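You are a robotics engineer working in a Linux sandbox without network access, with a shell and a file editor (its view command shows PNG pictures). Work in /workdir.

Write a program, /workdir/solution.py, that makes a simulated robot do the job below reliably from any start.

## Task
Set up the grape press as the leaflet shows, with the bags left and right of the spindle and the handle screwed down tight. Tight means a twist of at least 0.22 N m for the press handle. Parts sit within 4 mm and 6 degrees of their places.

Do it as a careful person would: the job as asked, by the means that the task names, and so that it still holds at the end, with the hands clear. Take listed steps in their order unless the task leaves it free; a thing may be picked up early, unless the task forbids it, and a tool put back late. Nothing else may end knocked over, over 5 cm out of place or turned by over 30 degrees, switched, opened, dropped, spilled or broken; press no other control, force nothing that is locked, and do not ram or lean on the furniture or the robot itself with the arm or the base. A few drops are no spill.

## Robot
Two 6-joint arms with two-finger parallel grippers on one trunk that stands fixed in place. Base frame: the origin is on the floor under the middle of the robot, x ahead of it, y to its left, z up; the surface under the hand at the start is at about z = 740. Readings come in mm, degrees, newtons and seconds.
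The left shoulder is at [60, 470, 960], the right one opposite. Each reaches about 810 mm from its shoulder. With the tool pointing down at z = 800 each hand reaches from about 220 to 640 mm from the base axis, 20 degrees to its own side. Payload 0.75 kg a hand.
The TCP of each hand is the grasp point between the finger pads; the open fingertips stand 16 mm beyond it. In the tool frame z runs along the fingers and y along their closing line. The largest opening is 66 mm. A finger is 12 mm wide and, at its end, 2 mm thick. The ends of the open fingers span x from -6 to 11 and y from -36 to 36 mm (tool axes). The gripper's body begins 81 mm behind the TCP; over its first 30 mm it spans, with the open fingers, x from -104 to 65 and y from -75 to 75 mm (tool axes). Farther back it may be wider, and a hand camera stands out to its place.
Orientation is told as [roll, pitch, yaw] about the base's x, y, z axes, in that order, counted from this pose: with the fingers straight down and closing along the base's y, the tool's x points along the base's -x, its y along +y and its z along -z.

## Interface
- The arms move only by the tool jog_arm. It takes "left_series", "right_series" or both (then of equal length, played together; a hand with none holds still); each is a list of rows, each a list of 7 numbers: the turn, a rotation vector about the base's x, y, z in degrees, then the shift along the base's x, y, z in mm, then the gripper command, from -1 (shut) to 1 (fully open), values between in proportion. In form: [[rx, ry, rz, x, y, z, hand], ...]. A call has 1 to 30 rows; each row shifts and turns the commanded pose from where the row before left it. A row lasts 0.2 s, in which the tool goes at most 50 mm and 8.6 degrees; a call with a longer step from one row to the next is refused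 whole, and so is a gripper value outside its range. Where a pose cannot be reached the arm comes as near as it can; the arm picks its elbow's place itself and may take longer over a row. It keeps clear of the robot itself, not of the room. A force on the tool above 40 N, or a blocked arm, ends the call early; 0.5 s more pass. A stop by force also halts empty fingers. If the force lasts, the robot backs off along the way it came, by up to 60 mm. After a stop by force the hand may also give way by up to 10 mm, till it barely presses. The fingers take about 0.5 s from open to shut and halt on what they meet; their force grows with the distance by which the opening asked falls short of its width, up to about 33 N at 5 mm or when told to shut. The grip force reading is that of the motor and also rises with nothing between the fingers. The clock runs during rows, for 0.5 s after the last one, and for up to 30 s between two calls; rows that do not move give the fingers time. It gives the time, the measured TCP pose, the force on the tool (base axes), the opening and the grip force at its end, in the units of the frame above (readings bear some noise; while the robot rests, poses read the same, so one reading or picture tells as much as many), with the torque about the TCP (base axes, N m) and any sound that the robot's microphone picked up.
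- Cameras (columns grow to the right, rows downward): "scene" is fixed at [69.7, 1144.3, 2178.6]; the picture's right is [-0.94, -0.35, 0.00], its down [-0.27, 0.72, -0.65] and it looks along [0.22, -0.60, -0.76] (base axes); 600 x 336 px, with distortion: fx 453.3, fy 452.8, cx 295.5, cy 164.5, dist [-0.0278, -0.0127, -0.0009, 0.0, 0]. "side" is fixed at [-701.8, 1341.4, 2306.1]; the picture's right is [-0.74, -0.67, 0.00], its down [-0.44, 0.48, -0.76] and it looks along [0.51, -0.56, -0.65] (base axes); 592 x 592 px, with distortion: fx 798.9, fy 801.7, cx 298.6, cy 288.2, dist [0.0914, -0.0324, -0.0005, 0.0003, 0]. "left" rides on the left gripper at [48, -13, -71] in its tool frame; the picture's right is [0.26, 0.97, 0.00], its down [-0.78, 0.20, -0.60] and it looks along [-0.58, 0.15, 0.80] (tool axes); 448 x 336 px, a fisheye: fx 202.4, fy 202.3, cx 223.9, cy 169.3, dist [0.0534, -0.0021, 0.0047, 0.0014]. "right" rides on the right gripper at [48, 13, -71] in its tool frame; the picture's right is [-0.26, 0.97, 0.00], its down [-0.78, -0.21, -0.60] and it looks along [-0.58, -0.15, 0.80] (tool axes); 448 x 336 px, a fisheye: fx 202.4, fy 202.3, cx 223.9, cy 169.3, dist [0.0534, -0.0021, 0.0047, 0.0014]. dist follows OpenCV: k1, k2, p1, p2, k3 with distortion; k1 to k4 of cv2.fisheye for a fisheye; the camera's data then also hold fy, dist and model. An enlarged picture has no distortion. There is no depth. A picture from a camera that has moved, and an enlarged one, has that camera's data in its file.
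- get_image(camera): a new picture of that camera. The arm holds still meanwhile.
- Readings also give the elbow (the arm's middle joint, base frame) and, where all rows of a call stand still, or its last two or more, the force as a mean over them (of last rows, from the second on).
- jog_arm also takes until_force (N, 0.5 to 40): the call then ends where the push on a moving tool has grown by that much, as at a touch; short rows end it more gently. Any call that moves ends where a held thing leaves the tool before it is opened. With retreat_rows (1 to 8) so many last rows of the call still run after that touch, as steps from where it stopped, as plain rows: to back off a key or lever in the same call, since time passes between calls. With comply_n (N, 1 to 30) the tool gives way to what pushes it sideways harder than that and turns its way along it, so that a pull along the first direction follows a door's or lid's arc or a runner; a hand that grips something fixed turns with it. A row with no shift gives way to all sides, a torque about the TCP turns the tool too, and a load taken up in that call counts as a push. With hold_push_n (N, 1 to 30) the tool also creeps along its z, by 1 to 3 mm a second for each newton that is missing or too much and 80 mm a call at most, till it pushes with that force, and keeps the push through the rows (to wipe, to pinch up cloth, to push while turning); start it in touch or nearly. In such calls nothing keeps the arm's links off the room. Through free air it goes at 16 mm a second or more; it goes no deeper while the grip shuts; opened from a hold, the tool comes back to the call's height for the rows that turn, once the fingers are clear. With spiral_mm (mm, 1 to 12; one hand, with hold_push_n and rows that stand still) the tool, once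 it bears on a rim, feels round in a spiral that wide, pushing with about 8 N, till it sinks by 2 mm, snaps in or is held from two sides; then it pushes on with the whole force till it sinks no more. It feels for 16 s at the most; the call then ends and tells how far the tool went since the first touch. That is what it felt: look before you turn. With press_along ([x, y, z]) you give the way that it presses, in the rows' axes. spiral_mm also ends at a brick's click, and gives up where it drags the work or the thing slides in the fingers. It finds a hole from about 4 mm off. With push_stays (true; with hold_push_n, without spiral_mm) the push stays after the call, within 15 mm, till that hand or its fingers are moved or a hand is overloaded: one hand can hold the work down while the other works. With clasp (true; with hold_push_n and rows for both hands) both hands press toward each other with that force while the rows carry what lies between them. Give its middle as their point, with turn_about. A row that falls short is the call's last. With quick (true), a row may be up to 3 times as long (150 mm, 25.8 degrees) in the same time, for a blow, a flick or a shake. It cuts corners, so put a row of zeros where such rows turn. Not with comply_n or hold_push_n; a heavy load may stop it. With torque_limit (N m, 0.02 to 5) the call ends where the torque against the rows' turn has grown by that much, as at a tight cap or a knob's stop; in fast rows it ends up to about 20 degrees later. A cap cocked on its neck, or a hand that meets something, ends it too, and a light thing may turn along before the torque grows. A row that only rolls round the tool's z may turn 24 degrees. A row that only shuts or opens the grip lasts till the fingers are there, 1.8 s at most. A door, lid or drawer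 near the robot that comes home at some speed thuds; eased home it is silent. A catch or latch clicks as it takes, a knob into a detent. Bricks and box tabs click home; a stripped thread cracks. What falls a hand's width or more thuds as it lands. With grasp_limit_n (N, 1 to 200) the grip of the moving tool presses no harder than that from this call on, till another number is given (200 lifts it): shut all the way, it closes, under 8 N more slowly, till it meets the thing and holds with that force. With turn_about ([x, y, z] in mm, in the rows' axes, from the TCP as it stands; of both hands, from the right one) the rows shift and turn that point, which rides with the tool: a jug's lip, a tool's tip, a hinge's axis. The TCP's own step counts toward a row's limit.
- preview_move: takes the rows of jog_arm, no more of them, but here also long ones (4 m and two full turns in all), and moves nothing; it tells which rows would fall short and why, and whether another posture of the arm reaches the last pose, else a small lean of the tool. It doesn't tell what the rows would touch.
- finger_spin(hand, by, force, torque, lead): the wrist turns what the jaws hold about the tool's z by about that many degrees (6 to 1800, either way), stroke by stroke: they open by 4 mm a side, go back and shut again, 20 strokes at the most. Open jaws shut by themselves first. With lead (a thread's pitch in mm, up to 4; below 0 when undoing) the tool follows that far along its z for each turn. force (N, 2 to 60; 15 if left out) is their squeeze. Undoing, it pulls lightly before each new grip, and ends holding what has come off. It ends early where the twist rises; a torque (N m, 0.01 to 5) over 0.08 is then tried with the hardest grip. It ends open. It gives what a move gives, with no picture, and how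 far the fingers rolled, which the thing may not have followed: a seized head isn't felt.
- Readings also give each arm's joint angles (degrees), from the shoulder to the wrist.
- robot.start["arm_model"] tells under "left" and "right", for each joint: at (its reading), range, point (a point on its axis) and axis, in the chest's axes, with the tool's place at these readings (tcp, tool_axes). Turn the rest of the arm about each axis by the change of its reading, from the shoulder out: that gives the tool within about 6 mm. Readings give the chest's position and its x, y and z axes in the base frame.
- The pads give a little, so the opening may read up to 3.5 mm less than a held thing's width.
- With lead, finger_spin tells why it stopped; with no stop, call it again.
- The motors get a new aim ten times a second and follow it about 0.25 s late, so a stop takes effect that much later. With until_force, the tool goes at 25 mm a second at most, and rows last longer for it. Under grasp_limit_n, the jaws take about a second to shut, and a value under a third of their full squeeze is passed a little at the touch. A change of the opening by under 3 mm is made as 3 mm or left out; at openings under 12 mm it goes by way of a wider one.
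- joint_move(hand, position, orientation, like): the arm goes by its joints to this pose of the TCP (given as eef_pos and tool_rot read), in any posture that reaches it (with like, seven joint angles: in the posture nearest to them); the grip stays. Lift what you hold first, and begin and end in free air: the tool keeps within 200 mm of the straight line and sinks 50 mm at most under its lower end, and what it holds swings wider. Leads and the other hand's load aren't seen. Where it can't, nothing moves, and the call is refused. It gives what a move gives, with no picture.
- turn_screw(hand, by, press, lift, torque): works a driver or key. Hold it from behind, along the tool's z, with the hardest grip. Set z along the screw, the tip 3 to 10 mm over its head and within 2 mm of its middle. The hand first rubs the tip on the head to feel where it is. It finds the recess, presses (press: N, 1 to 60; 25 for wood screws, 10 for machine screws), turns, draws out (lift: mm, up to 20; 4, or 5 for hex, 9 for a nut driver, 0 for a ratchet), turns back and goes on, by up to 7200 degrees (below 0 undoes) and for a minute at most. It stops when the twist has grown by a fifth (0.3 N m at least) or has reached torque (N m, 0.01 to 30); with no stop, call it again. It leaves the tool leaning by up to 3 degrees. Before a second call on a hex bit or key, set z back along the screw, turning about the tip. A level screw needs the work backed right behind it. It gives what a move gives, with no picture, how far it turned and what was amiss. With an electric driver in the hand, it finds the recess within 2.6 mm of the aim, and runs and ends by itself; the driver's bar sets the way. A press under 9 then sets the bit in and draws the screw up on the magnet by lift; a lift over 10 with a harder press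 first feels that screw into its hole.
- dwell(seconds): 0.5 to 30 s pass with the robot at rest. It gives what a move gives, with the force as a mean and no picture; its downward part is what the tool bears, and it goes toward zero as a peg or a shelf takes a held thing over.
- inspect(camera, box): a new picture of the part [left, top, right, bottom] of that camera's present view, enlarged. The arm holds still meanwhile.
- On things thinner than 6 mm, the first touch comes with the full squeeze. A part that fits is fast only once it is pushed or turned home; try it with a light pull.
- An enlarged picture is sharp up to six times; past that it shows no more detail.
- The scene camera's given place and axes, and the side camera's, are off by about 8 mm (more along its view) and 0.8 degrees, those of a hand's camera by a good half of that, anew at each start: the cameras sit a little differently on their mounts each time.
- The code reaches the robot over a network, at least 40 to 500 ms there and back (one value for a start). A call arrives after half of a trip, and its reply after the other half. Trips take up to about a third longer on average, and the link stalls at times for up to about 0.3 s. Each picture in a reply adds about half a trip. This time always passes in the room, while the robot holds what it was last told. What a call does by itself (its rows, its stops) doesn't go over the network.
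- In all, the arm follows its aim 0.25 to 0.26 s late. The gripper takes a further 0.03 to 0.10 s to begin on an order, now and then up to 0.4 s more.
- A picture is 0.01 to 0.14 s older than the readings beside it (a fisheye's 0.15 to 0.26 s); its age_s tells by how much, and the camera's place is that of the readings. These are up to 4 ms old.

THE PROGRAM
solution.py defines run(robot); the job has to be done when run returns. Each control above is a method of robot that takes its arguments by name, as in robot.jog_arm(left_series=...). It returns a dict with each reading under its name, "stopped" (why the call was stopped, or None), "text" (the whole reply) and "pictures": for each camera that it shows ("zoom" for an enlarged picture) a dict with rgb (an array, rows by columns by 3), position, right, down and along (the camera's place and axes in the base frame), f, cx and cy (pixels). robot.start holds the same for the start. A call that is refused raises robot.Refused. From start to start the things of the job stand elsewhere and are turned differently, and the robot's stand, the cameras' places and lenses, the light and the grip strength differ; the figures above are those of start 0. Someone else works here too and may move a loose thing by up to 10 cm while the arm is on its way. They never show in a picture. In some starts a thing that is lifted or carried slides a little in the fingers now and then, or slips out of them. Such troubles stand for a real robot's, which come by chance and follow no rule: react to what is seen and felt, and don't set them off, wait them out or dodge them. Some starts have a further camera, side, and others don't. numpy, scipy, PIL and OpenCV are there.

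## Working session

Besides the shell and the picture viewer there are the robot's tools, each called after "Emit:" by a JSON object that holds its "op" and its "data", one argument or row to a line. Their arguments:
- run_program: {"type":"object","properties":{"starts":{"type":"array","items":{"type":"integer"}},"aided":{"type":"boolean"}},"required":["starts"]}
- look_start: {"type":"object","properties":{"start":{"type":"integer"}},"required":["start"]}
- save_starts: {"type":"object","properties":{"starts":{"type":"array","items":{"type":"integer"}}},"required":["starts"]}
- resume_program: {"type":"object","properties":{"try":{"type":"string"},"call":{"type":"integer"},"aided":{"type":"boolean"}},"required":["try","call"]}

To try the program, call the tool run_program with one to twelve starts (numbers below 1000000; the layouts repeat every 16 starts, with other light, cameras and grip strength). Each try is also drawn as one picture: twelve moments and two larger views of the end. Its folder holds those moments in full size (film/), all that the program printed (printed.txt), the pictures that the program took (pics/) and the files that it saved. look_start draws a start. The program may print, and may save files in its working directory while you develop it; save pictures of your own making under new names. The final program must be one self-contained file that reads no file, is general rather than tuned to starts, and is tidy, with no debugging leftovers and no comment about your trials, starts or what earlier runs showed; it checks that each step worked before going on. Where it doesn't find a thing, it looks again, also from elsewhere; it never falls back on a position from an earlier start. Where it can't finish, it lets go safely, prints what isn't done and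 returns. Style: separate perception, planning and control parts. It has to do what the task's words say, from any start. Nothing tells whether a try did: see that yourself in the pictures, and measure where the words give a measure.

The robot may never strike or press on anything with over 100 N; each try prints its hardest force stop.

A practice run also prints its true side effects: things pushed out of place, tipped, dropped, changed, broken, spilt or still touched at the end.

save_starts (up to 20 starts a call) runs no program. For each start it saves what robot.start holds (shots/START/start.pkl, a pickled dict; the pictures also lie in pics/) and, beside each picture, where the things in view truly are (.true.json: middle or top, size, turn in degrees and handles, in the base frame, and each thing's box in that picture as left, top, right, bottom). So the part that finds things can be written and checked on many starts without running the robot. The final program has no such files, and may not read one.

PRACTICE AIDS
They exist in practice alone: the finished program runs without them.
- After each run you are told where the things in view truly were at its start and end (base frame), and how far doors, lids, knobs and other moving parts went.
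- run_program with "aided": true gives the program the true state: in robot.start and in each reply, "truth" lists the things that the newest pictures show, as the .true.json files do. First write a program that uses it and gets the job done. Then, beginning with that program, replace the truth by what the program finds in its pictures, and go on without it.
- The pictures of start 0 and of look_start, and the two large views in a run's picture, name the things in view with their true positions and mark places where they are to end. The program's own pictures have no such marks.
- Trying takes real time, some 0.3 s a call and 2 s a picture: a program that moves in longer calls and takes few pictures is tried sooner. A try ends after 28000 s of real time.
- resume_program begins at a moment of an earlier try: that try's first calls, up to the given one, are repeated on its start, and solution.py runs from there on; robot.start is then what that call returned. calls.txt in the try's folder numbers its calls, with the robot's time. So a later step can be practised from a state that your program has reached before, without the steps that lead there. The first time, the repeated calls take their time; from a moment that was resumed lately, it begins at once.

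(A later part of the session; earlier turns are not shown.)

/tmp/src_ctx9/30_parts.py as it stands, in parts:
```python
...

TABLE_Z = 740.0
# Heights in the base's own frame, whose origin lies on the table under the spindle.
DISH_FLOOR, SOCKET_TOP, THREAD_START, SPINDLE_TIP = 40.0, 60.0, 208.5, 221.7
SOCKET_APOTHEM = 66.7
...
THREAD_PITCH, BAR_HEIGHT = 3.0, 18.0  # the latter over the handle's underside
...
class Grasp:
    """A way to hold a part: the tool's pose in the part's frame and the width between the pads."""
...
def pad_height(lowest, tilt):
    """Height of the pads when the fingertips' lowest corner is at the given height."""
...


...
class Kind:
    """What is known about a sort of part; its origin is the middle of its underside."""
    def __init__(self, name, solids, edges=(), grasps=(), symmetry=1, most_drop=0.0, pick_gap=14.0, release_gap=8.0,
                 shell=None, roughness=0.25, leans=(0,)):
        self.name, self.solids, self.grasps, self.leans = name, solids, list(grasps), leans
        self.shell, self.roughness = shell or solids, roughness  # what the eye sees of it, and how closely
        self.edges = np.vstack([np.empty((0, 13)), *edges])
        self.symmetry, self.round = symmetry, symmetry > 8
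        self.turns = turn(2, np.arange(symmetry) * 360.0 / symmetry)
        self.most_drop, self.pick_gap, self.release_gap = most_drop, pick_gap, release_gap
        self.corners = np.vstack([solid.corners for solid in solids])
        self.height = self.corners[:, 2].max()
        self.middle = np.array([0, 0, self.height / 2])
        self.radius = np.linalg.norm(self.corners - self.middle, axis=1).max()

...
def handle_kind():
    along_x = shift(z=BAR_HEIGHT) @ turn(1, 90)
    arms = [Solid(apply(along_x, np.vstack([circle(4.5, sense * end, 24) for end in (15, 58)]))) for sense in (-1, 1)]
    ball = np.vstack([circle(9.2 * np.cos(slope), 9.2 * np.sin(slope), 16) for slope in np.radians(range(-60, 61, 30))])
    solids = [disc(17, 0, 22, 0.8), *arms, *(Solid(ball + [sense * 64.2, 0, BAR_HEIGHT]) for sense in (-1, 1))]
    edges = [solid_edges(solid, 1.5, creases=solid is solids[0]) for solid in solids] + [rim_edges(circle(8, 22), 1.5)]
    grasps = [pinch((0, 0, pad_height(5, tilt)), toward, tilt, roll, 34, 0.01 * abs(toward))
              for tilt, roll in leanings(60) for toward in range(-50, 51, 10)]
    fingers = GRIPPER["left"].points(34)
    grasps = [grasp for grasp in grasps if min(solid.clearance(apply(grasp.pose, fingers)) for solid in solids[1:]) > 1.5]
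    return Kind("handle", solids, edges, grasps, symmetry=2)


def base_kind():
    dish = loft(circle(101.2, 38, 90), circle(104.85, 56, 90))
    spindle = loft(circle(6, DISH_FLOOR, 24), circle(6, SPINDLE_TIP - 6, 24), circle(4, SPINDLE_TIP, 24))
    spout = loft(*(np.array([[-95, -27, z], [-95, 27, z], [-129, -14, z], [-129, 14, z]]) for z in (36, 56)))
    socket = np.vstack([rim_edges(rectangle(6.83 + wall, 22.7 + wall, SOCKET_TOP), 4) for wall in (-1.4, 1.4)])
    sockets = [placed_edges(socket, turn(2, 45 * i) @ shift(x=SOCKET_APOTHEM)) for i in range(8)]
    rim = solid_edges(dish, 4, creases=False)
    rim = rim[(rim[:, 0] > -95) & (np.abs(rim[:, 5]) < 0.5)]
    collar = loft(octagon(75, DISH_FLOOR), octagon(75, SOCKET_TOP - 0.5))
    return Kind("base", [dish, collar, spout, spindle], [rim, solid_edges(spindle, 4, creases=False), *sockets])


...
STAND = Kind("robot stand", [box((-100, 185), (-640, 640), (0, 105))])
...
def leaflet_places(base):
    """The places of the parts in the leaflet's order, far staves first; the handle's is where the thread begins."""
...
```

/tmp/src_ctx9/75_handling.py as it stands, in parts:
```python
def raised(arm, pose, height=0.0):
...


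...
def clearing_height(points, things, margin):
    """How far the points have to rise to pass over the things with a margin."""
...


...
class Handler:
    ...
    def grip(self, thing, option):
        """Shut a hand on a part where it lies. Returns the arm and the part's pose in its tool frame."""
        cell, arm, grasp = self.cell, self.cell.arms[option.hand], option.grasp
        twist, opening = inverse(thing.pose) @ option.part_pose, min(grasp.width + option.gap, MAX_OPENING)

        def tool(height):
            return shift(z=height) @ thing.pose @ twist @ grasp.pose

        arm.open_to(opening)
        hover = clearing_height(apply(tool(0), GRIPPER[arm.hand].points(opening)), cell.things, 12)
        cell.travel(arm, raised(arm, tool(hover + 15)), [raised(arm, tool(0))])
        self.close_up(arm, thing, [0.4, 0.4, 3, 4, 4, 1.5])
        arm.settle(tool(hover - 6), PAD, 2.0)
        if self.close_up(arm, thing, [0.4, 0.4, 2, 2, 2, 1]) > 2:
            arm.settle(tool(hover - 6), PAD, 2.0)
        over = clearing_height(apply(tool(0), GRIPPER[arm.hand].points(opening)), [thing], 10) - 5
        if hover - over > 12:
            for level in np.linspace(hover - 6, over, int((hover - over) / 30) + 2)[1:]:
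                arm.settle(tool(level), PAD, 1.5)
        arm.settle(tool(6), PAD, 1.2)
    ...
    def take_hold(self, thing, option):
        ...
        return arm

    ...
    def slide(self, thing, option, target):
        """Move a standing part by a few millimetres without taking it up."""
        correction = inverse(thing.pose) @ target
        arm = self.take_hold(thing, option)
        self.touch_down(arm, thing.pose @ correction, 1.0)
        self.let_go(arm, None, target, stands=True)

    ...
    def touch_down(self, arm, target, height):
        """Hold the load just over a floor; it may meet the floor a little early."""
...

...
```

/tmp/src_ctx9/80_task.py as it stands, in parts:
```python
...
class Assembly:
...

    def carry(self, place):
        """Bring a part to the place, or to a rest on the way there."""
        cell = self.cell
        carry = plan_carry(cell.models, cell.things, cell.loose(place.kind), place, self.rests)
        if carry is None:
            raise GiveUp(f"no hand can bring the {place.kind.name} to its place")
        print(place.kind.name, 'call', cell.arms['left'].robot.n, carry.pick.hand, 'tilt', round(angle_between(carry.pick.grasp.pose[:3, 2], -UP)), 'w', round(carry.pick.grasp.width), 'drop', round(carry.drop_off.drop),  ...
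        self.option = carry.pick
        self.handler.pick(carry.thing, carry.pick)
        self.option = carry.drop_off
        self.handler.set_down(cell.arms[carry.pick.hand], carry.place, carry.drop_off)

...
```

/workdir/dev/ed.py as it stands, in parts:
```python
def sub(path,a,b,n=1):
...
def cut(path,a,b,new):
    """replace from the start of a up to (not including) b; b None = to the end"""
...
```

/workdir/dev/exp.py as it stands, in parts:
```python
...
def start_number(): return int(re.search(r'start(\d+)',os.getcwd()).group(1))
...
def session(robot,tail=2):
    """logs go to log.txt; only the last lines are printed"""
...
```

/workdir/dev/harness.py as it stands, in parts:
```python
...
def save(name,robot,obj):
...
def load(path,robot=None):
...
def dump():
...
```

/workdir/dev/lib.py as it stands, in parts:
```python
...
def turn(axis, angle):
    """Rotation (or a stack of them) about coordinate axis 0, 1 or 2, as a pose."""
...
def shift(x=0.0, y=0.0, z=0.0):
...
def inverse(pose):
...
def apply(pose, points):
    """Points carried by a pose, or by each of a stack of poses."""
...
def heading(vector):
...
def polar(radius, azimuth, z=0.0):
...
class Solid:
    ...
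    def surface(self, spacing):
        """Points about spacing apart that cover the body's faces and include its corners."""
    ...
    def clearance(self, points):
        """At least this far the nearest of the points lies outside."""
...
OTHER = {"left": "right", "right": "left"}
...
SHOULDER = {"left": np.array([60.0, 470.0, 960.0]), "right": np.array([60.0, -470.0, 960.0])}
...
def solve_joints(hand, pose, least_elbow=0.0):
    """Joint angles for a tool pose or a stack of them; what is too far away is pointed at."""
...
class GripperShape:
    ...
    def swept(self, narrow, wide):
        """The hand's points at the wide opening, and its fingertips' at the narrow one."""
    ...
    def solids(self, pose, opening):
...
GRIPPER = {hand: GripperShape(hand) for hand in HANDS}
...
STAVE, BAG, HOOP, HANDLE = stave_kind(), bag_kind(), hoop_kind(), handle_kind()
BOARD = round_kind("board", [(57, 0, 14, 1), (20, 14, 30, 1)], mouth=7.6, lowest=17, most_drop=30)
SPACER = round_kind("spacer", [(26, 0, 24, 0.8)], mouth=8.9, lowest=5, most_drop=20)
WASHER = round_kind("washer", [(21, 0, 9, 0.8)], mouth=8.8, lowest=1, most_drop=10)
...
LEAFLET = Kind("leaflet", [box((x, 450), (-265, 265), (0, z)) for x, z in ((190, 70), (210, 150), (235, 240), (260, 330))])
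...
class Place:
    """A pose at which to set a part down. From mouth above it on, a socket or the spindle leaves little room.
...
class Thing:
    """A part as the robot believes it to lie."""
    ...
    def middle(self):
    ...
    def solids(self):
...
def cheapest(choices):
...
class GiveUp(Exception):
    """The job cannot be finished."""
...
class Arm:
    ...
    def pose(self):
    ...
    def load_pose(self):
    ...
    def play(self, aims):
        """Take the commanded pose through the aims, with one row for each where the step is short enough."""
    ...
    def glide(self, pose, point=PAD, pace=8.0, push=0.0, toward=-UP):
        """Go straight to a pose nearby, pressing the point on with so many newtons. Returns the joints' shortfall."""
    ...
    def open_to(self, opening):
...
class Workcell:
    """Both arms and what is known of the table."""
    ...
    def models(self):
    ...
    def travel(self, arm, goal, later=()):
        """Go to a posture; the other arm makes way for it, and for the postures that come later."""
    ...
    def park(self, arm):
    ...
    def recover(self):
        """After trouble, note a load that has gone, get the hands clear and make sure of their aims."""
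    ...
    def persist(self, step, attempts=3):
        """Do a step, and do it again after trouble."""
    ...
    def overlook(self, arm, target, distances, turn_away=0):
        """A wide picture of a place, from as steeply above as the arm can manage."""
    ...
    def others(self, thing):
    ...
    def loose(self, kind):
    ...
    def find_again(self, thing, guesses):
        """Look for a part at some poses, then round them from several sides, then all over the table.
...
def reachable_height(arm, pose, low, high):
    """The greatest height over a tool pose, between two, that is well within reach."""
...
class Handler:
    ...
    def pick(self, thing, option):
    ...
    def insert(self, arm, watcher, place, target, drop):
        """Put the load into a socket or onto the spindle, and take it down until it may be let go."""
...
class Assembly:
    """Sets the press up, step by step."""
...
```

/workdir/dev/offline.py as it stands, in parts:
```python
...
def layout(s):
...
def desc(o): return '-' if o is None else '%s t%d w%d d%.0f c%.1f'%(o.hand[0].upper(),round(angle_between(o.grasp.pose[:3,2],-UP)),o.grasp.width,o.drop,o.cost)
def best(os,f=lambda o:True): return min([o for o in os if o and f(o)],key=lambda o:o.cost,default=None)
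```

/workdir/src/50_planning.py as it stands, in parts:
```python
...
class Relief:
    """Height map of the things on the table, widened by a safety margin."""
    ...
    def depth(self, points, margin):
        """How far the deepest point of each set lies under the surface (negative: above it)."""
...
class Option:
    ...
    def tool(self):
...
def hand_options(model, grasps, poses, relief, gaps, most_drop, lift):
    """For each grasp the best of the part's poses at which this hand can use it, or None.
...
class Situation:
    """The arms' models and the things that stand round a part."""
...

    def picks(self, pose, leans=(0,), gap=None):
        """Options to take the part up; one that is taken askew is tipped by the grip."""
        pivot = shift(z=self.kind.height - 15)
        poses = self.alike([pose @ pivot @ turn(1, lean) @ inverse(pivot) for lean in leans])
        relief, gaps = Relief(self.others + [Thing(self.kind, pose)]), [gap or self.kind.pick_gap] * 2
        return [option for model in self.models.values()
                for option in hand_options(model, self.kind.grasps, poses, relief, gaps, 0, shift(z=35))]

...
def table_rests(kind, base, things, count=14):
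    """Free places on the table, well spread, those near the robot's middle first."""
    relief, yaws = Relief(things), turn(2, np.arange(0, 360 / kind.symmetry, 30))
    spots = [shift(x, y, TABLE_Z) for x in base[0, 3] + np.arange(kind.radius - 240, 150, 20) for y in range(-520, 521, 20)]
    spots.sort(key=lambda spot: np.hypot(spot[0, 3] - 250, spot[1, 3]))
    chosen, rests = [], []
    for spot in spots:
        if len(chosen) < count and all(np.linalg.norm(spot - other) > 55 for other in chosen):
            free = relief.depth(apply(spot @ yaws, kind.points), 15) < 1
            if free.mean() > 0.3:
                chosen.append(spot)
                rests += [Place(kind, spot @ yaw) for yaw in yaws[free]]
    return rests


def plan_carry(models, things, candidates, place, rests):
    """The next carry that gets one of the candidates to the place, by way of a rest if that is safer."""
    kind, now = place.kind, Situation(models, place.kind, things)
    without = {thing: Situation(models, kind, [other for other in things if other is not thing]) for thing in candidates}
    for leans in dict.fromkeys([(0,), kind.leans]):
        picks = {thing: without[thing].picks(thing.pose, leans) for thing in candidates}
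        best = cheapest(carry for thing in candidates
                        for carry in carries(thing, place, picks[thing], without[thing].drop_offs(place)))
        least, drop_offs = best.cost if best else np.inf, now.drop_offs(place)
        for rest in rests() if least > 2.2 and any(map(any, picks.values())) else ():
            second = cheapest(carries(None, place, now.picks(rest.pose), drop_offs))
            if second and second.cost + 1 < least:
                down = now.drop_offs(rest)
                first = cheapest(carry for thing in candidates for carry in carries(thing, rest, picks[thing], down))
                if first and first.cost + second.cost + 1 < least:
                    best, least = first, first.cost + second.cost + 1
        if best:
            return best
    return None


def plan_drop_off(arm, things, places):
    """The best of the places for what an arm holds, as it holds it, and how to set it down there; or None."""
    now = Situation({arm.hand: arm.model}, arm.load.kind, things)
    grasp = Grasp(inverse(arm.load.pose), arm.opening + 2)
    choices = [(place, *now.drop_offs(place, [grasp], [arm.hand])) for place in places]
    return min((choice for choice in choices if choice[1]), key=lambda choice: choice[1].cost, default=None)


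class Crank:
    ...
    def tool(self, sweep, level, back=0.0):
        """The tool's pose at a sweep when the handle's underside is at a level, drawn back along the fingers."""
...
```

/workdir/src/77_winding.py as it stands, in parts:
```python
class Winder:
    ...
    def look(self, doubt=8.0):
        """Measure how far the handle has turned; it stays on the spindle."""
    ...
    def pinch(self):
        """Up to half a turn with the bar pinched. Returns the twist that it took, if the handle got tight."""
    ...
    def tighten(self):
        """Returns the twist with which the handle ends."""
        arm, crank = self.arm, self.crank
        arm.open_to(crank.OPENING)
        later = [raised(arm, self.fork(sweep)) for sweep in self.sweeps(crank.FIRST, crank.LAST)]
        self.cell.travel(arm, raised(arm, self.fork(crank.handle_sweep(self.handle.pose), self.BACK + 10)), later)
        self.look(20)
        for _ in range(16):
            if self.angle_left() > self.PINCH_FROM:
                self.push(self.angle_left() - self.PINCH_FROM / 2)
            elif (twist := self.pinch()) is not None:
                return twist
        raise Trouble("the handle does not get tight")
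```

```bash
cd /workdir; cp -r src /tmp/src_ctx11; cat dev/offline.py dev/plan_all.py dev/ed.py; sed -n 95,135p src/20_robot_model.py; sed -n 115,153p src/10_geometry.py
```

```text
from lib import *
import json,time
L=json.load(open('/workdir/dev/layouts.json'))
BASES=[(510,50),(560,-50),(510,-50),(560,0),(560,-50),(560,-50),(560,0),(560,-100),(510,-100),(510,-150),(510,-50),(560,0),(510,-150),(510,-50),(510,50),(560,-100)]
KN={'stave':STAVE,'hoop':HOOP,'bag':BAG,'board':BOARD,'block':SPACER,'washer':WASHER,'handle':HANDLE}
def truth_things(T):
    out=[]
    for t in T:
        k=KN.get(t['name'].split()[-1])
        if k: out.append(Thing(k,shift(t['centre'][0],t['centre'][1],t['foot_top_z'][0])@turn(2,t['yaw'])))
    return out
def layout(s):
    base=shift(*BASES[s%16],TABLE_Z); th=truth_things(L[str(s%16)]['things'])
    st=[t for t in th if t.kind is STAVE]; c=np.mean([t.pose[:3,3] for t in st],0)
    rack=shift(c[0],c[1],TABLE_Z)@turn(2,heading(st[0].pose[:3,0]))
    return base,[Thing(BASE,base),Thing(LEAFLET,base),Thing(RACK,rack)]+th
def desc(o): return '-' if o is None else '%s t%d w%d d%.0f c%.1f'%(o.hand[0].upper(),round(angle_between(o.grasp.pose[:3,2],-UP)),o.grasp.width,o.drop,o.cost)
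def best(os,f=lambda o:True): return min([o for o in os if o and f(o)],key=lambda o:o.cost,default=None)
import sys; sys.path.insert(0,'/workdir/dev')
from vis import *; import harness as H
from offline import *
c=H.load('011_start0/cal'); M=c.models
for m in M.values(): m.awkward=[]
def elbow(o,z=0): return solve_joints(o.hand,shift(z=z)@o.tool())[2]
for s in [int(a) for a in sys.argv[1:]] or range(16):
    base,th=layout(s); out=[]; t0=time.time()
    places=leaflet_places(base)
    for i,place in enumerate(places):
        o=''; kind=place.kind
        rests=lambda:[p for p in places[i+1:] if p.kind is STAVE] if kind is STAVE else table_rests(kind,base,th)
        for _ in range(3):
            cand=[t for t in th if t.kind is kind and not t.in_place]
            cr=plan_carry(M,th,cand,place,rests)
            if not cr: o+='NONE'; t=cand[0]; break
            t=cr.thing; o+=f'{desc(cr.drop_off)}/{cr.cost:.1f}'.replace(' ','')+'e%.0f,%.0f'%(elbow(cr.pick),elbow(cr.drop_off,cr.place.mouth))
            if angle_between(cr.pick.part_pose[:3,2],UP)>1: o+='LEAN'
            if cr.place is place: break
            o+='>'; t.pose=cr.drop_off.part_pose
        t.pose=place.pose; t.in_place=True
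        if 'NONE' in o or '>' in o or cr.cost>3: out.append(str(i)+kind.name[:2]+':'+o)
    tw=[]
    for yaw in range(0,180,30):
        t.pose=base@shift(z=197)@turn(2,yaw); op,a=plan_twist(M,t,[x for x in th if x is not t]); tw.append('%s%d/%d'%(op.hand[0],angle_between(op.grasp.pose[:3,2],-UP),a) if op else 'NONE')
    print(s,BASES[s],round(time.time()-t0),' | '.join(out),' '.join(tw),flush=True)
def sub(path,a,b,n=1):
    path=path if path.startswith('/') else '/workdir/src/'+path
    s=open(path).read(); assert s.count(a)>=1,(path,a); open(path,'w').write(s.replace(a,b) if n==0 else s.replace(a,b,n))
def cut(path,a,b,new):
    """replace from the start of a up to (not including) b; b None = to the end"""
    path=path if path.startswith('/') else '/workdir/src/'+path
    s=open(path).read(); i=s.index(a); j=len(s) if b is None else s.index(b,i); open(path,'w').write(s[:i]+new+s[j:])
        return tool_pose(self.hand, joints) @ self.mount

    def room(self, joints):
        """Degrees left to the nearest end of a working range; negative beyond it."""
        stops = self.errors[:6] * [1, 1, 0, 1, 0, 1]
        return np.minimum(joints - stops - JOINT_LOW, JOINT_HIGH - joints + stops).min(-1)


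def finger(side):
    """One finger of the shut gripper in the tool frame."""
    sections = [(16, -4, 7, 0, 2), (-43, -27, 23, 3, 24), (-80, -29, 28, 5, 26)]
    return Solid([(x, side * y, z) for z, x0, x1, y0, y1 in sections for x in (x0, x1) for y in (y0, y1)])


class GripperShape:
    """The hand's solids and surface points in the tool frame."""

    def __init__(self, hand):
        lens = CAMERA_ON_TOOL[hand][1]
        self.fingers = {side: finger(side) for side in (-1, 1)}
        self.lens_block = box((37, 62), (lens - 10, lens + 10), (-94, -69))
        self.body = [box((-40, 28), (-78, 78), (-112, -80)), box((-110, -40), (-21, 21), (-138, -90)),
                     box((-45, 30), (-32, 32), (-225, -112))]
        parts = [(self.fingers[-1].surface(5), -0.5), (self.fingers[1].surface(5), 0.5),
                 (self.lens_block.surface(6), 0)] + [(solid.surface(11), 0) for solid in self.body]
        self.shut_points = np.vstack([points for points, _ in parts])
        self.travel = np.vstack([np.tile([0, share, 0], (len(points), 1)) for points, share in parts])
        self.sparse = np.unique(np.floor(self.shut_points / 18), axis=0, return_index=True)[1]

    def points(self, opening):
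        return self.shut_points + opening * self.travel

    def swept(self, narrow, wide):
        """The hand's points at the wide opening, and its fingertips' at the narrow one."""
        return np.vstack([self.points(wide), self.points(narrow)[self.shut_points[:, 2] > 0]])

    def solids(self, pose, opening):
        placed = [(solid, pose @ shift(y=side * opening / 2)) for side, solid in self.fingers.items()]
        return placed + [(solid, pose) for solid in self.body]


class Solid:
    """A convex body, given by its corners."""

    def __init__(self, corners):
        self.corners = np.array(corners, float)
        self.hull = ConvexHull(self.corners)
        self.planes = np.unique(np.round(self.hull.equations, 4), axis=0)
        self.centre = (self.corners.min(0) + self.corners.max(0)) / 2
        self.radius = np.linalg.norm(self.corners - self.centre, axis=1).max()

    def surface(self, spacing):
        """Points about spacing apart that cover the body's faces and include its corners."""
        points = [self.corners]
        for a, b, c in self.corners[self.hull.simplices]:
            n = int(np.ceil(2 * max(np.linalg.norm([b - a, c - a, c - b], axis=1)) / spacing))
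            s, t = np.array([(i, j) for i in range(n + 1) for j in range(n + 1 - i)]).T / n
            points.append(a + np.outer(s, b - a) + np.outer(t, c - a))
        points = np.vstack(points)
        first = np.unique(np.floor(points / spacing), axis=0, return_index=True)[1]
        return points[np.union1d(first, np.arange(len(self.corners)))]

    def clearance(self, points):
        """At least this far the nearest of the points lies outside."""
        return (points @ self.planes[:, :3].T + self.planes[:, 3]).max(1).min()

    def blocks(self, eye, points, grow):
        """Which of the points this body, grown on all sides, hides from the eye."""
        sight = points - eye
        nearest = np.clip(sight @ (self.centre - eye) / (sight ** 2).sum(1), 0, 1)
        hidden = np.linalg.norm(eye + nearest[:, None] * sight - self.centre, axis=1) < self.radius + 2 * abs(grow)
        slope = sight[hidden] @ self.planes[:, :3].T
        slope[np.abs(slope) < 1e-9] = 1e-9
        crossing = (grow - self.planes @ np.append(eye, 1)) / slope
        enter = np.where(slope < 0, crossing, 0).max(1, initial=0)
        leave = np.where(slope > 0, crossing, 1).min(1, initial=1)
        hidden[hidden] = enter < leave
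        return hidden
```

```bash
cd /workdir; cat > /tmp/mv.py <<'E'
import sys; sys.path.insert(0,'/workdir/dev')
from offline import *
from scipy.spatial import cKDTree
ev=[(33,HOOP,-59.9,-47.4),(36,BAG,-15.6,-76.2),(38,SPACER,-68.9,30.2),(46,BAG,-14.5,-94.3),(48,BAG,-81.7,-28.9),(56,BOARD,85.8,-37.6),(58,BOARD,-8.6,-78),(62,BAG,-5.7,-97.9),(85,SPACER,63.1,50.4),(89,SPACER,54.6,.9),(102,BOARD,40.9,-76.5),(105,BAG,97.6,4.2),(108,HANDLE,67.5,-11.2),(96,BAG,-96,21.1)]
order=[BAG,STAVE,HOOP,BOARD,SPACER,WASHER,HANDLE]
def foot(t): return np.vstack([apply(p,s.surface(4)) for s,p in t.solids()])[:,:2]
for s,k,dx,dy in ev:
    base,th=layout(s)
    oth=[t for t in th if t.kind in (BASE,RACK) or (t.kind in order and order.index(t.kind)>=order.index(k))]
    out=[]
    for t in [t for t in th if t.kind is k]:
        m=Thing(k,shift(dx,dy)@t.pose); f=foot(m)
        d=sorted((round(cKDTree(foot(o)).query(f)[0].min()),o.kind.name) for o in oth if o is not t)
        out.append((m.pose[:2,3].round().tolist(),d[:2]))
    print(s,k.name,base[:2,3],out)
E
python3 /tmp/mv.py
```

```text
33 hoop [560. -50.] [([665.0, -449.0], [(26, 'board'), (226, 'base')])]
36 bag [560. -50.] [([401.0, -321.0], [(0, 'board'), (83, 'hoop')]), ([562.0, -272.0], [(34, 'bag'), (38, 'hoop')])]
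38 spacer [560.   0.] [([472.0, 472.0], [(72, 'rack'), (266, 'spacer')]), ([690.0, 365.0], [(116, 'spacer'), (130, 'washer')])]
46 bag [510.  50.] [([376.0, -190.0], [(51, 'board'), (92, 'hoop')]), ([592.0, -226.0], [(0, 'hoop'), (125, 'bag')])]
48 bag [510.  50.] [([359.0, -197.0], [(63, 'handle'), (125, 'board')]), ([521.0, -204.0], [(22, 'bag'), (78, 'hoop')])]
56 board [ 510. -100.] [([484.0, -578.0], [(317, 'base'), (416, 'handle')])]
58 board [510. -50.] [([369.0, -424.0], [(238, 'base'), (276, 'handle')])]
62 bag [510.  50.] [([385.0, -194.0], [(48, 'board'), (84, 'hoop')]), ([601.0, -230.0], [(0, 'hoop'), (134, 'bag')])]
85 spacer [560. -50.] [([715.0, 430.0], [(121, 'spacer'), (166, 'rack')]), ([681.0, 337.0], [(0, 'spacer'), (118, 'rack')])]
89 spacer [ 510. -150.] [([680.0, 250.0], [(140, 'washer'), (197, 'rack')]), ([455.0, 282.0], [(31, 'rack'), (122, 'spacer')])]
102 board [560.   0.] [([523.0, -506.0], [(343, 'handle'), (346, 'base')])]
105 bag [ 510. -150.] [([531.0, -373.0], [(0, 'bag'), (79, 'board')]), ([643.0, -373.0], [(71, 'hoop'), (102, 'base')])]
108 handle [ 510. -150.] [([388.0, -186.0], [(0, 'base'), (116, 'rack')])]
96 bag [510.  50.] [([345.0, -147.0], [(11, 'handle'), (94, 'base')]), ([507.0, -154.0], [(0, 'bag'), (76, 'base')])]
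```

```bash
cd /workdir; cat > /tmp/e1.py <<'E'
import sys; sys.path.insert(0,'/workdir/dev')
from ed import *
sub('75_handling.py','''        arm.open_to(opening)
        hover = clearing_height(apply(tool(0), GRIPPER[arm.hand].points(opening)), cell.things, 12)
        cell.travel(arm, raised(arm, tool(hover + 15)), [raised(arm, tool(0))])
''','''        hover = clearing_height(apply(tool(0), GRIPPER[arm.hand].swept(*sorted([opening, arm.opening]))), cell.things, 12)
        cell.travel(arm, raised(arm, tool(hover + 15)), [raised(arm, tool(0))])
        arm.open_to(opening)
''')
sub('77_winding.py','''        arm.open_to(crank.OPENING)
        later =''','''        later =''')
sub('77_winding.py','''        self.look(20)
''','''        arm.open_to(crank.OPENING)
        self.look(20)
''')
sub('30_parts.py','''                 shell=None, roughness=0.25, leans=(0,)):
        self.name, self.solids, self.grasps, self.leans = name, solids, list(grasps), leans
''','''                 shell=None, roughness=0.25, leans=(0,), tows=()):
        self.name, self.solids, self.grasps, self.leans = name, solids, list(grasps), leans
        self.tows = self.grasps + list(tows)  # the grasps that are good enough to drag it over the table
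''')
cut('30_parts.py','''    grasps = [pinch((0, 0, pad_height(5, tilt)), toward, tilt, roll, 34''','''

def base_kind''','''
    def clear_of(bodies, grasps):
        fingers = GRIPPER["left"].points(grasps[0].width)
        return [grasp for grasp in grasps if min(body.clearance(apply(grasp.pose, fingers)) for body in bodies) > 1.5]

    by_hub = [pinch((0, 0, pad_height(5, tilt)), toward, tilt, roll, 34, 0.01 * abs(toward))
              for tilt, roll in leanings(60) for toward in range(-50, 51, 10)]
    by_bar = [pinch((reach, 0, pad_height(9, tilt)), toward, tilt, roll, 9, 0.01 * reach)
              for tilt, roll in leanings(45) for toward in (0, 180) for reach in (30, 37, 44)]
    return Kind("handle", solids, edges, clear_of(solids[1:], by_hub), symmetry=2,
                tows=clear_of([solids[0], *solids[3:]], by_bar))
''')
sub('50_planning.py','''    def picks(self, pose, leans=(0,), gap=None):
        """Options to take the part up; one that is taken askew is tipped by the grip."""
''','''    def overhung(self, pose):
        """Whether a part on the table reaches under something."""
        seen = [thing for thing in self.others if len(thing.kind.edges)]
        return pose[2, 3] < TABLE_Z + 1 and Relief(seen).depth(apply(pose, self.kind.points), 1.5) > 5

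    def picks(self, pose, leans=(0,), gap=None, grasps=None):
        """Options to take the part up; one that is taken askew is tipped by the grip."""
''')
sub('50_planning.py','hand_options(model, self.kind.grasps, poses, relief, gaps, 0, shift(z=35))]','hand_options(model, grasps or self.kind.grasps, poses, relief, gaps, 0, shift(z=35))]')
sub('50_planning.py','''    for leans in dict.fromkeys([(0,), kind.leans]):
''','''    candidates = [thing for thing in candidates if not without[thing].overhung(thing.pose)]
    for leans in dict.fromkeys([(0,), kind.leans]):
''')
sub('50_planning.py','''def plan_drop_off(''','''def plan_tow(models, base, things, thing):
    """How to drag a part over the table to where it has more room: an option and the pose to end at; or None."""
    situation = Situation(models, thing.kind, [other for other in things if other is not thing])
    relief, points = situation.relief, apply(thing.pose, thing.kind.points)

    def crowding(step, margins=(3, 12, 25, 40)):
        return sum(np.mean(relief.depth(points[:, None] + step, margin) > 1) for margin in margins)

    steps = [polar(length, azimuth) for length in (40, 70) for azimuth in range(0, 360, 15)]
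    steps = [step for step in steps if (points + step)[:, 0].min() > base[0, 3] + TABLE_EDGE and crowding(step) < crowding(0)]
    options = sorted(filter(None, situation.picks(thing.pose, grasps=thing.kind.tows)), key=lambda option: option.cost)
    for step in sorted(steps, key=lambda step: crowding(step) + np.linalg.norm(step) / 1000):
        way = np.linspace(0, step, 12)
        if np.diff([crowding(part, [3]) for part in way]).max() > 0.02:
            continue
        for option in options:
            hand = apply(option.tool(), GRIPPER[option.hand].points(option.grasp.width + option.gap))
            room = models[option.hand].room(solve_joints(option.hand, shift(*step) @ option.tool()))
            if room > 3 and relief.depth(hand + way[:, None], 1.5).max() < 0:
                return option, shift(*step) @ thing.pose
    return None


def plan_drop_off(''')
sub('50_planning.py','np.arange(kind.radius - 240, 150, 20)','np.arange(TABLE_EDGE + kind.radius, 150, 20)')
sub('30_parts.py','''TABLE_Z = 740.0
''','''TABLE_Z = 740.0
TABLE_EDGE = -235.0  # along x, from the middle of the base
''')
E
python3 /tmp/e1.py; python3 dev/build.py; cat > dev/moved_mc.py <<'E'
import sys; sys.path.insert(0,'/workdir/dev')
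import harness as H
from offline import *
c=H.load('011_start0/cal'); M=c.models
for m in M.values(): m.awkward=[]
rng=np.random.default_rng(int(sys.argv[1])); t0=time.time()
idx={'bag':0,'hoop':10,'board':11,'spacer':12,'washer':14,'handle':15}
for s in range(16):
  for name in sys.argv[2].split(','):
    base,th=layout(s); th.append(Thing(STAND,shift(z=TABLE_Z))); places=leaflet_places(base); i=idx[name]; kind=places[i].kind
    skip=rng.integers(2) if name in('bag','spacer') else 0
    for p in places[:i+skip]:
        t=[t for t in th if t.kind is p.kind and not t.in_place][rng.integers(2) if p.kind is kind else 0]; t.pose=p.pose; t.in_place=True
    cand=[t for t in th if t.kind is kind and not t.in_place]; t=cand[0]; p0=t.pose
    for _ in range(200):
        t.pose=shift(*polar(rng.uniform(50,100),rng.uniform(0,360)))@p0; pts=apply(t.pose,kind.points)
        if pts[:,0].min()>base[0,3]-230 and np.abs(pts[:,1]).max()<690 and all(sol.clearance(apply(inverse(po),pts))>8 for o in th if o is not t and len(o.kind.edges) for sol,po in o.solids()): break
    out=''; at=(t.pose[:2,3]-base[:2,3]).round()
    for _ in range(3):
        cr=plan_carry(M,th,[t],places[i+skip],lambda:table_rests(kind,base,th))
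        if cr: out+='ok%.1f'%cr.cost+('>' if cr.place is not places[i+skip] else ''); break
        tow=plan_tow(M,base,th,t)
        if not tow: out+='NONE'; break
        out+='tow(%s,%s) '%(desc(tow[0]),(tow[1]-t.pose)[:2,3].round()); t.pose=tow[1]
    if not out.startswith('ok') or cr.cost>4: print(s,name,at,out,flush=True)
print('done',round(time.time()-t0))
E
(timeout 550 python3 dev/moved_mc.py 1 handle,handle,handle,washer,spacer > /tmp/a1 2>&1 & timeout 550 python3 dev/moved_mc.py 2 bag,hoop,board,bag,hoop > /tmp/a2 2>&1; wait); cat /tmp/a1 /tmp/a2
```

```text
0 handle [-109. -126.] tow(R t0 w34 d0 c0.1,[-70.   0.]) ok0.7
0 handle [-105.  -90.] tow(R t15 w34 d0 c0.2,[-61. -35.]) ok0.7
1 handle [-96.  33.] NONE
1 handle [-99.  81.] tow(L t15 w9 d0 c0.6,[-68. -18.]) ok1.7
4 handle [-138.    8.] tow(L t20 w9 d0 c0.5,[-61.  35.]) ok0.8
5 handle [-131.    5.] tow(L t35 w9 d0 c0.9,[-49.  49.]) ok1.3
6 handle [-152.    9.] tow(R t20 w9 d0 c0.5,[-39.  10.]) ok1.0
6 handle [-122.  -36.] tow(R t15 w9 d0 c0.5,[-68.  18.]) ok1.2
7 handle [-123.  -74.] tow(R t10 w9 d0 c0.4,[-40.   0.]) ok0.6
7 spacer [44. 78.] NONE
8 handle [-121.    4.] tow(L t30 w9 d0 c1.0,[-68.  18.]) ok0.4
9 handle [-124.   56.] tow(R t0 w9 d0 c0.3,[-68.  18.]) ok0.3
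9 handle [-126.   35.] tow(R t10 w9 d0 c0.4,[-68.  18.]) ok0.3
10 handle [-142.   -2.] tow(R t0 w9 d0 c0.4,[-18.  68.]) ok1.1
11 spacer [158. 287.] NONE
12 handle [-104.  -60.] tow(R t10 w9 d0 c0.4,[-35. -61.]) ok0.3
12 handle [-152.   10.] tow(R t25 w9 d0 c0.8,[-39.  10.]) ok0.3
12 handle [-133.   13.] tow(L t45 w9 d0 c1.7,[-68.  18.]) ok0.3
13 handle [-114.  -10.] NONE
13 handle [-148.   -2.] tow(L t20 w9 d0 c0.5,[-40.   0.]) ok0.7
14 handle [-125.   -6.] NONE
14 handle [-116.   42.] tow(L t15 w9 d0 c0.5,[-68.  18.]) ok0.8
15 handle [-149.  -23.] tow(R t0 w9 d0 c0.3,[-35.  61.]) ok1.4
done 44
5 hoop [ 263. -315.] NONE
done 335
```

```bash
cd /workdir; cat > /tmp/e1.py <<'E'
import sys; sys.path.insert(0,'/workdir/dev')
from ed import *
cut('30_parts.py','''    by_bar = [pinch''','''    return Kind("handle"''','''    by_bar = [Grasp(shift(z=BAR_HEIGHT) @ turn(0, lean) @ pinch((reach, 0, -3), toward, tilt, roll, 9).pose, 9,
                    0.01 * (reach + tilt + abs(lean)))
              for tilt, roll in leanings(45, 15) for toward in (0, 180) for reach in (32, 45) for lean in range(-45, 46, 15)]
''')
sub('80_task.py','''        """Bring a part to the place, or to a rest on the way there."""
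        cell = self.cell
        carry = plan_carry(cell.models, cell.things, cell.loose(place.kind), place, self.rests)
        if carry is None:
            raise GiveUp(f"no hand can bring the {place.kind.name} to its place")
''','''        """Bring a part to the place, or to a rest on the way there."""
        cell = self.cell
        carry = plan_carry(cell.models, cell.things, cell.loose(place.kind), place, self.rests)
        if carry is None:
            return self.tow(place.kind)
''')
sub('80_task.py','''    def carry(self, place):''','''    def tow(self, kind):
        """Drag a part that is too hemmed in to be taken up into the open."""
        cell = self.cell
        for thing in cell.loose(kind):
            plan = thing.pose[2, 3] < TABLE_Z + 1 and plan_tow(cell.models, cell.base, cell.things, thing)
            if plan:
                self.option, target = plan
                print('tow call', cell.arms['left'].robot.n, self.option.hand, 'w', self.option.grasp.width, 'cost %.1f' % self.option.cost, (target - thing.pose)[:2, 3].round())  # DEV
                return self.handler.slide(thing, self.option, target)
        raise GiveUp(f"no hand can bring the {kind.name} to its place")

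    def carry(self, place):''')
sub('75_handling.py','''        """Move a standing part by a few millimetres without taking it up."""
        correction = inverse(thing.pose) @ target
        arm = self.take_hold(thing, option)
        self.touch_down(arm, thing.pose @ correction, 1.0)
''','''        """Move a standing part without taking it up."""
        arm = self.take_hold(thing, option)
        self.touch_down(arm, target, 1.0)
''')
E
python3 /tmp/e1.py; python3 dev/build.py; (timeout 550 python3 dev/moved_mc.py 1 handle,handle,handle,washer,spacer > /tmp/a1 2>&1 & timeout 550 python3 dev/moved_mc.py 3 handle,handle,handle,handle,washer,washer,spacer > /tmp/a2 2>&1; wait); cat /tmp/a1 /tmp/a2
```

```text
0 handle [-109. -126.] tow(R t0 w34 d0 c0.1,[-70.   0.]) ok0.7
0 handle [-105.  -90.] tow(R t15 w34 d0 c0.2,[-61. -35.]) ok0.7
1 handle [-96.  33.] NONE
1 handle [-99.  81.] tow(L t15 w9 d0 c0.5,[-68. -18.]) ok1.7
4 handle [-138.    8.] tow(R t15 w9 d0 c0.5,[-61.  35.]) ok0.8
5 handle [-131.    5.] tow(L t21 w9 d0 c1.2,[-49.  49.]) ok1.3
6 handle [-152.    9.] tow(R t15 w9 d0 c0.6,[-39.  10.]) ok1.0
6 handle [-122.  -36.] tow(R t15 w9 d0 c0.5,[-68.  18.]) ok1.2
7 handle [-123.  -74.] tow(R t0 w9 d0 c0.5,[-40.   0.]) ok0.6
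7 spacer [44. 78.] NONE
8 handle [-121.    4.] tow(R t21 w9 d0 c0.6,[-68.  18.]) ok0.4
9 handle [-124.   56.] tow(R t0 w9 d0 c0.3,[-68.  18.]) ok0.3
9 handle [-126.   35.] tow(R t15 w9 d0 c0.5,[-68.  18.]) ok0.3
10 handle [-142.   -2.] tow(R t0 w9 d0 c0.5,[-18.  68.]) ok1.1
11 spacer [158. 287.] NONE
12 handle [-104.  -60.] tow(R t0 w9 d0 c0.5,[-35. -61.]) ok0.3
12 handle [-152.   10.] tow(R t15 w9 d0 c0.5,[-39.  10.]) ok0.3
12 handle [-133.   13.] tow(L t33 w9 d0 c0.9,[-68.  18.]) ok0.3
13 handle [-114.  -10.] NONE
13 handle [-148.   -2.] tow(L t15 w9 d0 c0.5,[-40.   0.]) ok0.7
14 handle [-125.   -6.] NONE
14 handle [-116.   42.] tow(L t30 w9 d0 c0.8,[-68.  18.]) ok0.8
15 handle [-149.  -23.] tow(R t0 w9 d0 c0.3,[-35.  61.]) ok1.4
done 46
0 handle [-141.  -41.] tow(R t20 w34 d0 c0.3,[-49.  49.]) ok0.6
0 handle [-115.  -46.] tow(L t15 w9 d0 c0.6,[-68.  18.]) ok1.2
0 handle [ -97. -127.] tow(R t0 w34 d0 c0.1,[-70.   0.]) ok0.7
1 handle [-141.   16.] tow(L t21 w9 d0 c0.6,[-49.  49.]) ok1.2
1 handle [-105.   74.] tow(L t15 w9 d0 c0.6,[-68. -18.]) ok1.4
1 handle [-128.   -4.] tow(R t21 w9 d0 c0.8,[-49.  49.]) ok1.3
2 handle [-147.   -4.] tow(R t15 w9 d0 c0.6,[-40.   0.]) ok0.9
3 handle [-120.   12.] tow(L t33 w9 d0 c1.9,[-35.  61.]) ok1.2
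3 handle [-95. -74.] tow(R t0 w9 d0 c0.5,[-49. -49.]) ok1.0
4 handle [-128.   17.] tow(L t15 w9 d0 c0.5,[-68.  18.]) ok0.8
5 handle [-133.   71.] tow(L t25 w34 d0 c0.3,[-49.  49.]) ok0.9
5 washer [13. 93.] NONE
5 washer [142. 155.] NONE
6 handle [-132.  -44.] tow(R t0 w9 d0 c0.3,[-61.  35.]) ok1.0
8 handle [-146.    9.] tow(R t15 w9 d0 c0.5,[-49.  49.]) ok0.4
9 handle [-129.  -16.] tow(R t21 w9 d0 c2.2,[-61.  35.]) ok0.3
9 handle [-136.   14.] tow(R t15 w9 d0 c0.5,[-61.  35.]) ok0.3
10 handle [-150.  -32.] tow(R t0 w9 d0 c0.3,[-35.  61.]) ok1.2
10 handle [-168.  -58.] tow(R t0 w34 d0 c0.0,[-18. -68.]) ok1.4
10 handle [-118.  -38.] tow(R t15 w9 d0 c0.6,[-61.  35.]) ok1.5
11 spacer [299. 373.] NONE
12 handle [-128.  -83.] tow(R t5 w34 d0 c0.2,[-61.  35.]) ok0.3
12 handle [-131.   -7.] tow(R t30 w9 d0 c1.1,[-61.  35.]) ok0.3
12 handle [-119.   41.] tow(R t15 w9 d0 c0.6,[-70.   0.]) ok0.3
12 handle [-97.   3.] NONE
13 handle [-113.  -13.] NONE
13 handle [-113.   -3.] NONE
13 spacer [ 70. 109.] NONE
14 handle [-91. -16.] NONE
14 handle [-129.   30.] tow(L t30 w9 d0 c0.9,[-61.  35.]) ok0.7
14 handle [-98.  44.] tow(L t15 w9 d0 c1.8,[-61.  35.]) ok0.8
14 handle [-83. -19.] NONE
15 handle [-152.  -50.] tow(R t10 w34 d0 c0.1,[-35.  61.]) ok1.5
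15 washer [250. 384.] NONE
done 57
```

```bash
cd /workdir; cat > /tmp/dbg.py <<'E'
import sys; sys.path.insert(0,'/workdir/dev')
import harness as H
from offline import *
c=H.load('011_start0/cal'); M=c.models
for m in M.values(): m.awkward=[]
idx={'bag':0,'hoop':10,'board':11,'spacer':12,'washer':14,'handle':15}
for s,name,x,y in [(14,'handle',-125,-6),(13,'handle',-114,-10),(5,'washer',142,155),(13,'spacer',70,109),(11,'spacer',158,287),(15,'washer',250,384)]:
    base,th=layout(s); th.append(Thing(STAND,shift(z=TABLE_Z))); places=leaflet_places(base); i=idx[name]; kind=places[i].kind
    for p in places[:i]:
        t=[t for t in th if t.kind is p.kind and not t.in_place][0]; t.pose=p.pose; t.in_place=True
    t=[t for t in th if t.kind is kind and not t.in_place][0]; t.pose=t.pose.copy(); t.pose[:2,3]=base[:2,3]+[x,y]
    S=Situation(M,kind,[o for o in th if o is not t]); op=[o for o in S.picks(t.pose,grasps=kind.tows) if o]
    S2=Situation(M,kind,[o for o in th if o is not t and o.kind is not LEAFLET]); op2=[o for o in S2.picks(t.pose,grasps=kind.tows) if o]
    S3=Situation(M,kind,[]); op3=[o for o in S3.picks(t.pose,grasps=kind.tows) if o]
    print(s,name,len(kind.tows),len(op),len(op2),len(op3),desc(best(op)),desc(best(op2)),desc(best(op3)),S.overhung(t.pose),[(o.kind.name,(o.pose-base)[:2,3].round().tolist()) for o in th if not o.in_place and o.kind not in (BASE,LEAFLET,STAND)])
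E
python3 /tmp/dbg.py
```

```text
14 handle 301 2 2 365 R t33 w9 d0 c1.7 R t33 w9 d0 c1.7 L t0 w34 d0 c0.0 True [('rack', [-138.0, 288.0]), ('handle', [-125.0, -6.0])]
13 handle 301 0 0 343 - - R t0 w34 d0 c0.0 True [('rack', [-110.0, 249.0]), ('handle', [-114.0, -10.0])]
5 washer 26 0 0 0 - - - False [('rack', [-109.0, 321.0]), ('washer', [142.0, 155.0]), ('handle', [-201.0, 2.0])]
13 spacer 26 0 0 14 - - L t35 w52 d0 c0.5 True [('rack', [-110.0, 249.0]), ('spacer', [70.0, 109.0]), ('spacer', [88.0, 360.0]), ('washer', [-184.0, 407.0]), ('handle', [-192.0, -27.0])]
11 spacer 26 0 0 10 - - L t40 w52 d0 c0.7 False [('rack', [-78.0, 263.0]), ('spacer', [158.0, 287.0]), ('spacer', [141.0, 229.0]), ('washer', [67.0, 241.0]), ('handle', [-208.0, 26.0])]
15 washer 26 0 0 0 - - - False [('rack', [-28.0, 256.0]), ('washer', [250.0, 384.0]), ('handle', [-228.0, -39.0])]
```

```bash
cd /workdir; python3 - <<'E'
import json
L=json.load(open('dev/layouts.json'))
for t in L['0']['things']:
    if 'bag' in t['name'] or 'base' in t['name'] or 'rack' in t['name']: print(t)
print(L['0'].keys(), {t['name'] for t in L['0']['things']})
E
grep -n "STOPPED.*held" runs/0{28,32,34,37,40}*/log.txt | cut -c1-100; cat dev/vis.py; cat dev/mont.py
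```

```text
{'name': 'grape bag', 'centre': [441.0, -168.0, 775.0], 'size': [46.0, 107.0, 70.0], 'yaw': -67.0, 'tilt': 0, 'foot_top_z': [740.0, 810.0], 'box': [336, 261, 371, 289]}
{'name': 'grape bag', 'centre': [603.0, -175.0, 775.0], 'size': [46.0, 107.0, 70.0], 'yaw': 83.0, 'tilt': 0, 'foot_top_z': [740.0, 810.0], 'box': [307, 234, 334, 264]}
dict_keys(['base', 'things']) {'press handle', 'pressing board', 'thrust washer', 'oak stave', 'spacer block', 'iron hoop', 'grape bag'}
runs/028_start35/log.txt:8:   STOPPED 152 stopped in row 12 (right hand): the held thing left the to
runs/028_start39/log.txt:8:   STOPPED 153 stopped in row 5 (right hand): the held thing left the too
runs/028_start44/log.txt:8:   STOPPED 151 stopped in row 5 (right hand): the held thing left the too
runs/032_start55/log.txt:12:   STOPPED 198 stopped in row 5 (right hand): the held thing left the to
runs/032_start55/log.txt:357:   STOPPED 1021 stopped in row 1 (right hand): the held thing left the 
runs/032_start60/log.txt:56:   STOPPED 303 stopped in row 5 (right hand): the held thing left the to
runs/034_start70/log.txt:57:   STOPPED 323 stopped in row 9 (right hand): the held thing left the to
runs/037_start81/log.txt:300:   STOPPED 851 stopped in row 7 (left hand): the held thing left the to
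runs/037_start84/log.txt:432:   STOPPED 1101 stopped in row 5 (left hand): the held thing left the t
runs/037_start85/log.txt:260:   STOPPED 751 stopped in row 5 (left hand): the held thing left the to
runs/037_start85/log.txt:403:   STOPPED 1051 stopped in row 5 (right hand): the held thing left the 
runs/037_start85/log.txt:467:   STOPPED 1189 stopped in row 7 (left hand): the held thing left the t
runs/037_start85/log.txt:479:   STOPPED 1222 stopped in row 5 (left hand): the held thing left the t
runs/040_start101/log.txt:370:   STOPPED 958 stopped in row 5 (left hand): the held thing left the t
runs/040_start102/log.txt:48:   STOPPED 281 stopped in row 5 (right hand): the held thing left the t
runs/040_start102/log.txt:349:   STOPPED 907 stopped in row 5 (right hand): the held thing left the 
runs/040_start107/log.txt:12:   STOPPED 194 stopped in row 5 (right hand): the held thing left the t
runs/040_start107/log.txt:557:   STOPPED 1333 stopped in row 2 (left hand): the held thing left the 
runs/040_start108/log.txt:433:   STOPPED 1136 stopped in row 5 (right hand): the held thing left the
runs/040_start110/log.txt:330:   STOPPED 894 stopped in row 8 (right hand): the held thing left the 
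from lib import *
def overlay(view,items,scale=2,col=(0,255,0)):
    im=cv2.resize(view.rgb[:,:,::-1],None,fx=scale,fy=scale,interpolation=cv2.INTER_CUBIC)
    for kind,pose in items:
        t=Trace(view,kind,pose,np.eye(4)[None],2000)
        for u in np.round((t.pixels+.5)*scale-.5).astype(int): im[u[1],u[0]]=col; im[u[1]+1,u[0]]=col; im[u[1],u[0]+1]=col
    return im
def cam2view(c):
    P=np.eye(4); P[:3,:3]=c.R; P[:3,3]=c.p; return View(c.d,P)
def pp(T): return str(np.round(T[:3,3],1))+str(np.round(rotation_vector(T),1))
import sys, cv2, numpy as np
def mont(files, out, cols=3, size=None, label=True):
    ims=[]
    for f in files:
        im=cv2.imread(f) if isinstance(f,str) else f
        if size:
            s=size/max(im.shape[:2]); im=cv2.resize(im,None,fx=s,fy=s,interpolation=cv2.INTER_CUBIC if s>1 else cv2.INTER_AREA)
        im=im.copy()
        if label and isinstance(f,str): cv2.putText(im,f.split('/')[-1][:-4],(3,12),0,0.4,(0,255,255),1)
        ims.append(im)
    h=max(i.shape[0] for i in ims); w=max(i.shape[1] for i in ims)
    rows=(len(ims)+cols-1)//cols
    M=np.zeros((rows*h,cols*w,3),np.uint8)
    for k,i in enumerate(ims):
        r,c=divmod(k,cols); M[r*h:r*h+i.shape[0],c*w:c*w+i.shape[1]]=i
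    cv2.imwrite(out,M)
if __name__=='__main__':
    out=sys.argv[1]; cols=int(sys.argv[2]); size=int(sys.argv[3]) or None
    mont(sys.argv[4:],out,cols,size)
```

```bash
cd /workdir; cat > solution.py <<'E'
import sys; sys.path.insert(0,'/workdir/dev')
from exp import *
def tell(robot,word): 
    return [(t['centre'],t['yaw'],t['tilt']) for t in robot.truth or [] if word in t['name']]
def tow_test(robot,a,rng):
    c=a.cell; h=c.loose(HANDLE)[0]; p0=h.pose.copy()
    S=Situation(c.models,HANDLE,c.others(h))
    for _ in range(20):
        target=p0.copy(); target[:2,3]=c.base[:2,3]+[rng.uniform(-140,-122),rng.uniform(-40,40)]
        o=cheapest(o for o in S.picks(target,grasps=HANDLE.tows) if o and o.grasp.width<12 and c.models[o.hand].room(solve_joints(o.hand,p0@inverse(target)@o.tool()))>3)
        if o and o.cost<1.2 and np.linalg.norm(apply(target,HANDLE.points)[:,:2]-c.base[:2,3],axis=1).min()>100: break
    else: return
    o.part_pose=p0@inverse(target)@o.part_pose
    a.handler.slide(h,o,target); print('SET',h.pose[:2,3].round(1),tell(robot,'handle'))
    h.pose=p0; h.lost=True
    place=Place(HANDLE,p0)
    c.find_again(h,[p0]); print('FOUND',h.pose[:2,3].round(1),tell(robot,'handle'))
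    print('CARRY',plan_carry(c.models,c.things,[h],place,lambda:[]) is not None)
    a.tow(HANDLE); print('TOWED',h.pose[:2,3].round(1),round(heading(h.pose[:,0])),tell(robot,'handle'), plan_carry(c.models,c.things,[h],place,lambda:[]) is not None)
def drop_test(robot,a,rng,kind,i,tag):
    c=a.cell; place=leaflet_places(c.base)[i]
    cand=[t for t in c.loose(kind) if not t.lost]
    cr=plan_carry(c.models,c.things,cand,place,lambda:[])
    if not cr: return
    a.handler.pick(cr.thing,cr.pick); arm=c.arms[cr.pick.hand]
    h=rng.uniform(20,130); h=reachable_height(arm,arm.pose(),10,h)
    arm.glide(shift(z=h)@arm.pose(),pace=14); at=arm.load_pose()
    arm.grip=float(np.clip(2*(arm.opening+5)/66-1,-1,1)); arm.play([arm.aim,shift(z=6)@arm.aim,shift(z=12)@arm.aim]); arm.load=None
    c.recover(); n0=robot.n
    last=cr.thing.middle(); nearer,farther=sorted(c.arms.values(),key=lambda arm:np.linalg.norm(SHOULDER[arm.hand]-last)); T=[]
    for arm,turn_away in ((nearer,0),(nearer,25),(farther,0)):
        c.park(c.arms[OTHER[arm.hand]]); c.overlook(arm,last,[280,350],turn_away); T.append(robot.truth)
    H.P(open(f'drop{tag}.pk','wb')).dump(dict(n0=n0,n1=robot.n,truth=T,at=at,was=cr.thing.pose,kind=kind,things=c.things,base=c.base))
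    known=[t.middle() for t in c.things if t.kind is kind]
    word=kind.name
    print('DROP',tag,'h',round(h+30),'from',cr.thing.middle().round(),[x for x in tell(robot,word) if all(np.linalg.norm(k-x[0])>9 for k in known)])
def run(robot):
    rng=np.random.default_rng(start_number())
    with session(robot,tail=1) as robot:
        c=Workcell(robot); a=Assembly(c)
        for step in (c.wake,c.calibrate_arms,c.survey): c.persist(step)
        H.save('survey',robot,a)
        for f in [lambda:tow_test(robot,a,rng)]+[lambda k=k,i=i,tag=tag:drop_test(robot,a,rng,k,i,tag) for k,i,tag in ((BAG,0,'b0'),(BAG,1,'b1'),(STAVE,4,'s0'),(STAVE,6,'s1'),(STAVE,8,'s2'))]:
            try: f()
            except (Trouble,GiveUp) as e:
                print('Trouble',e); c.recover()
                for arm in c.arms.values():
                    if arm.load: arm.open_to(60); arm.load=None
E
```

```text
(no output)
```

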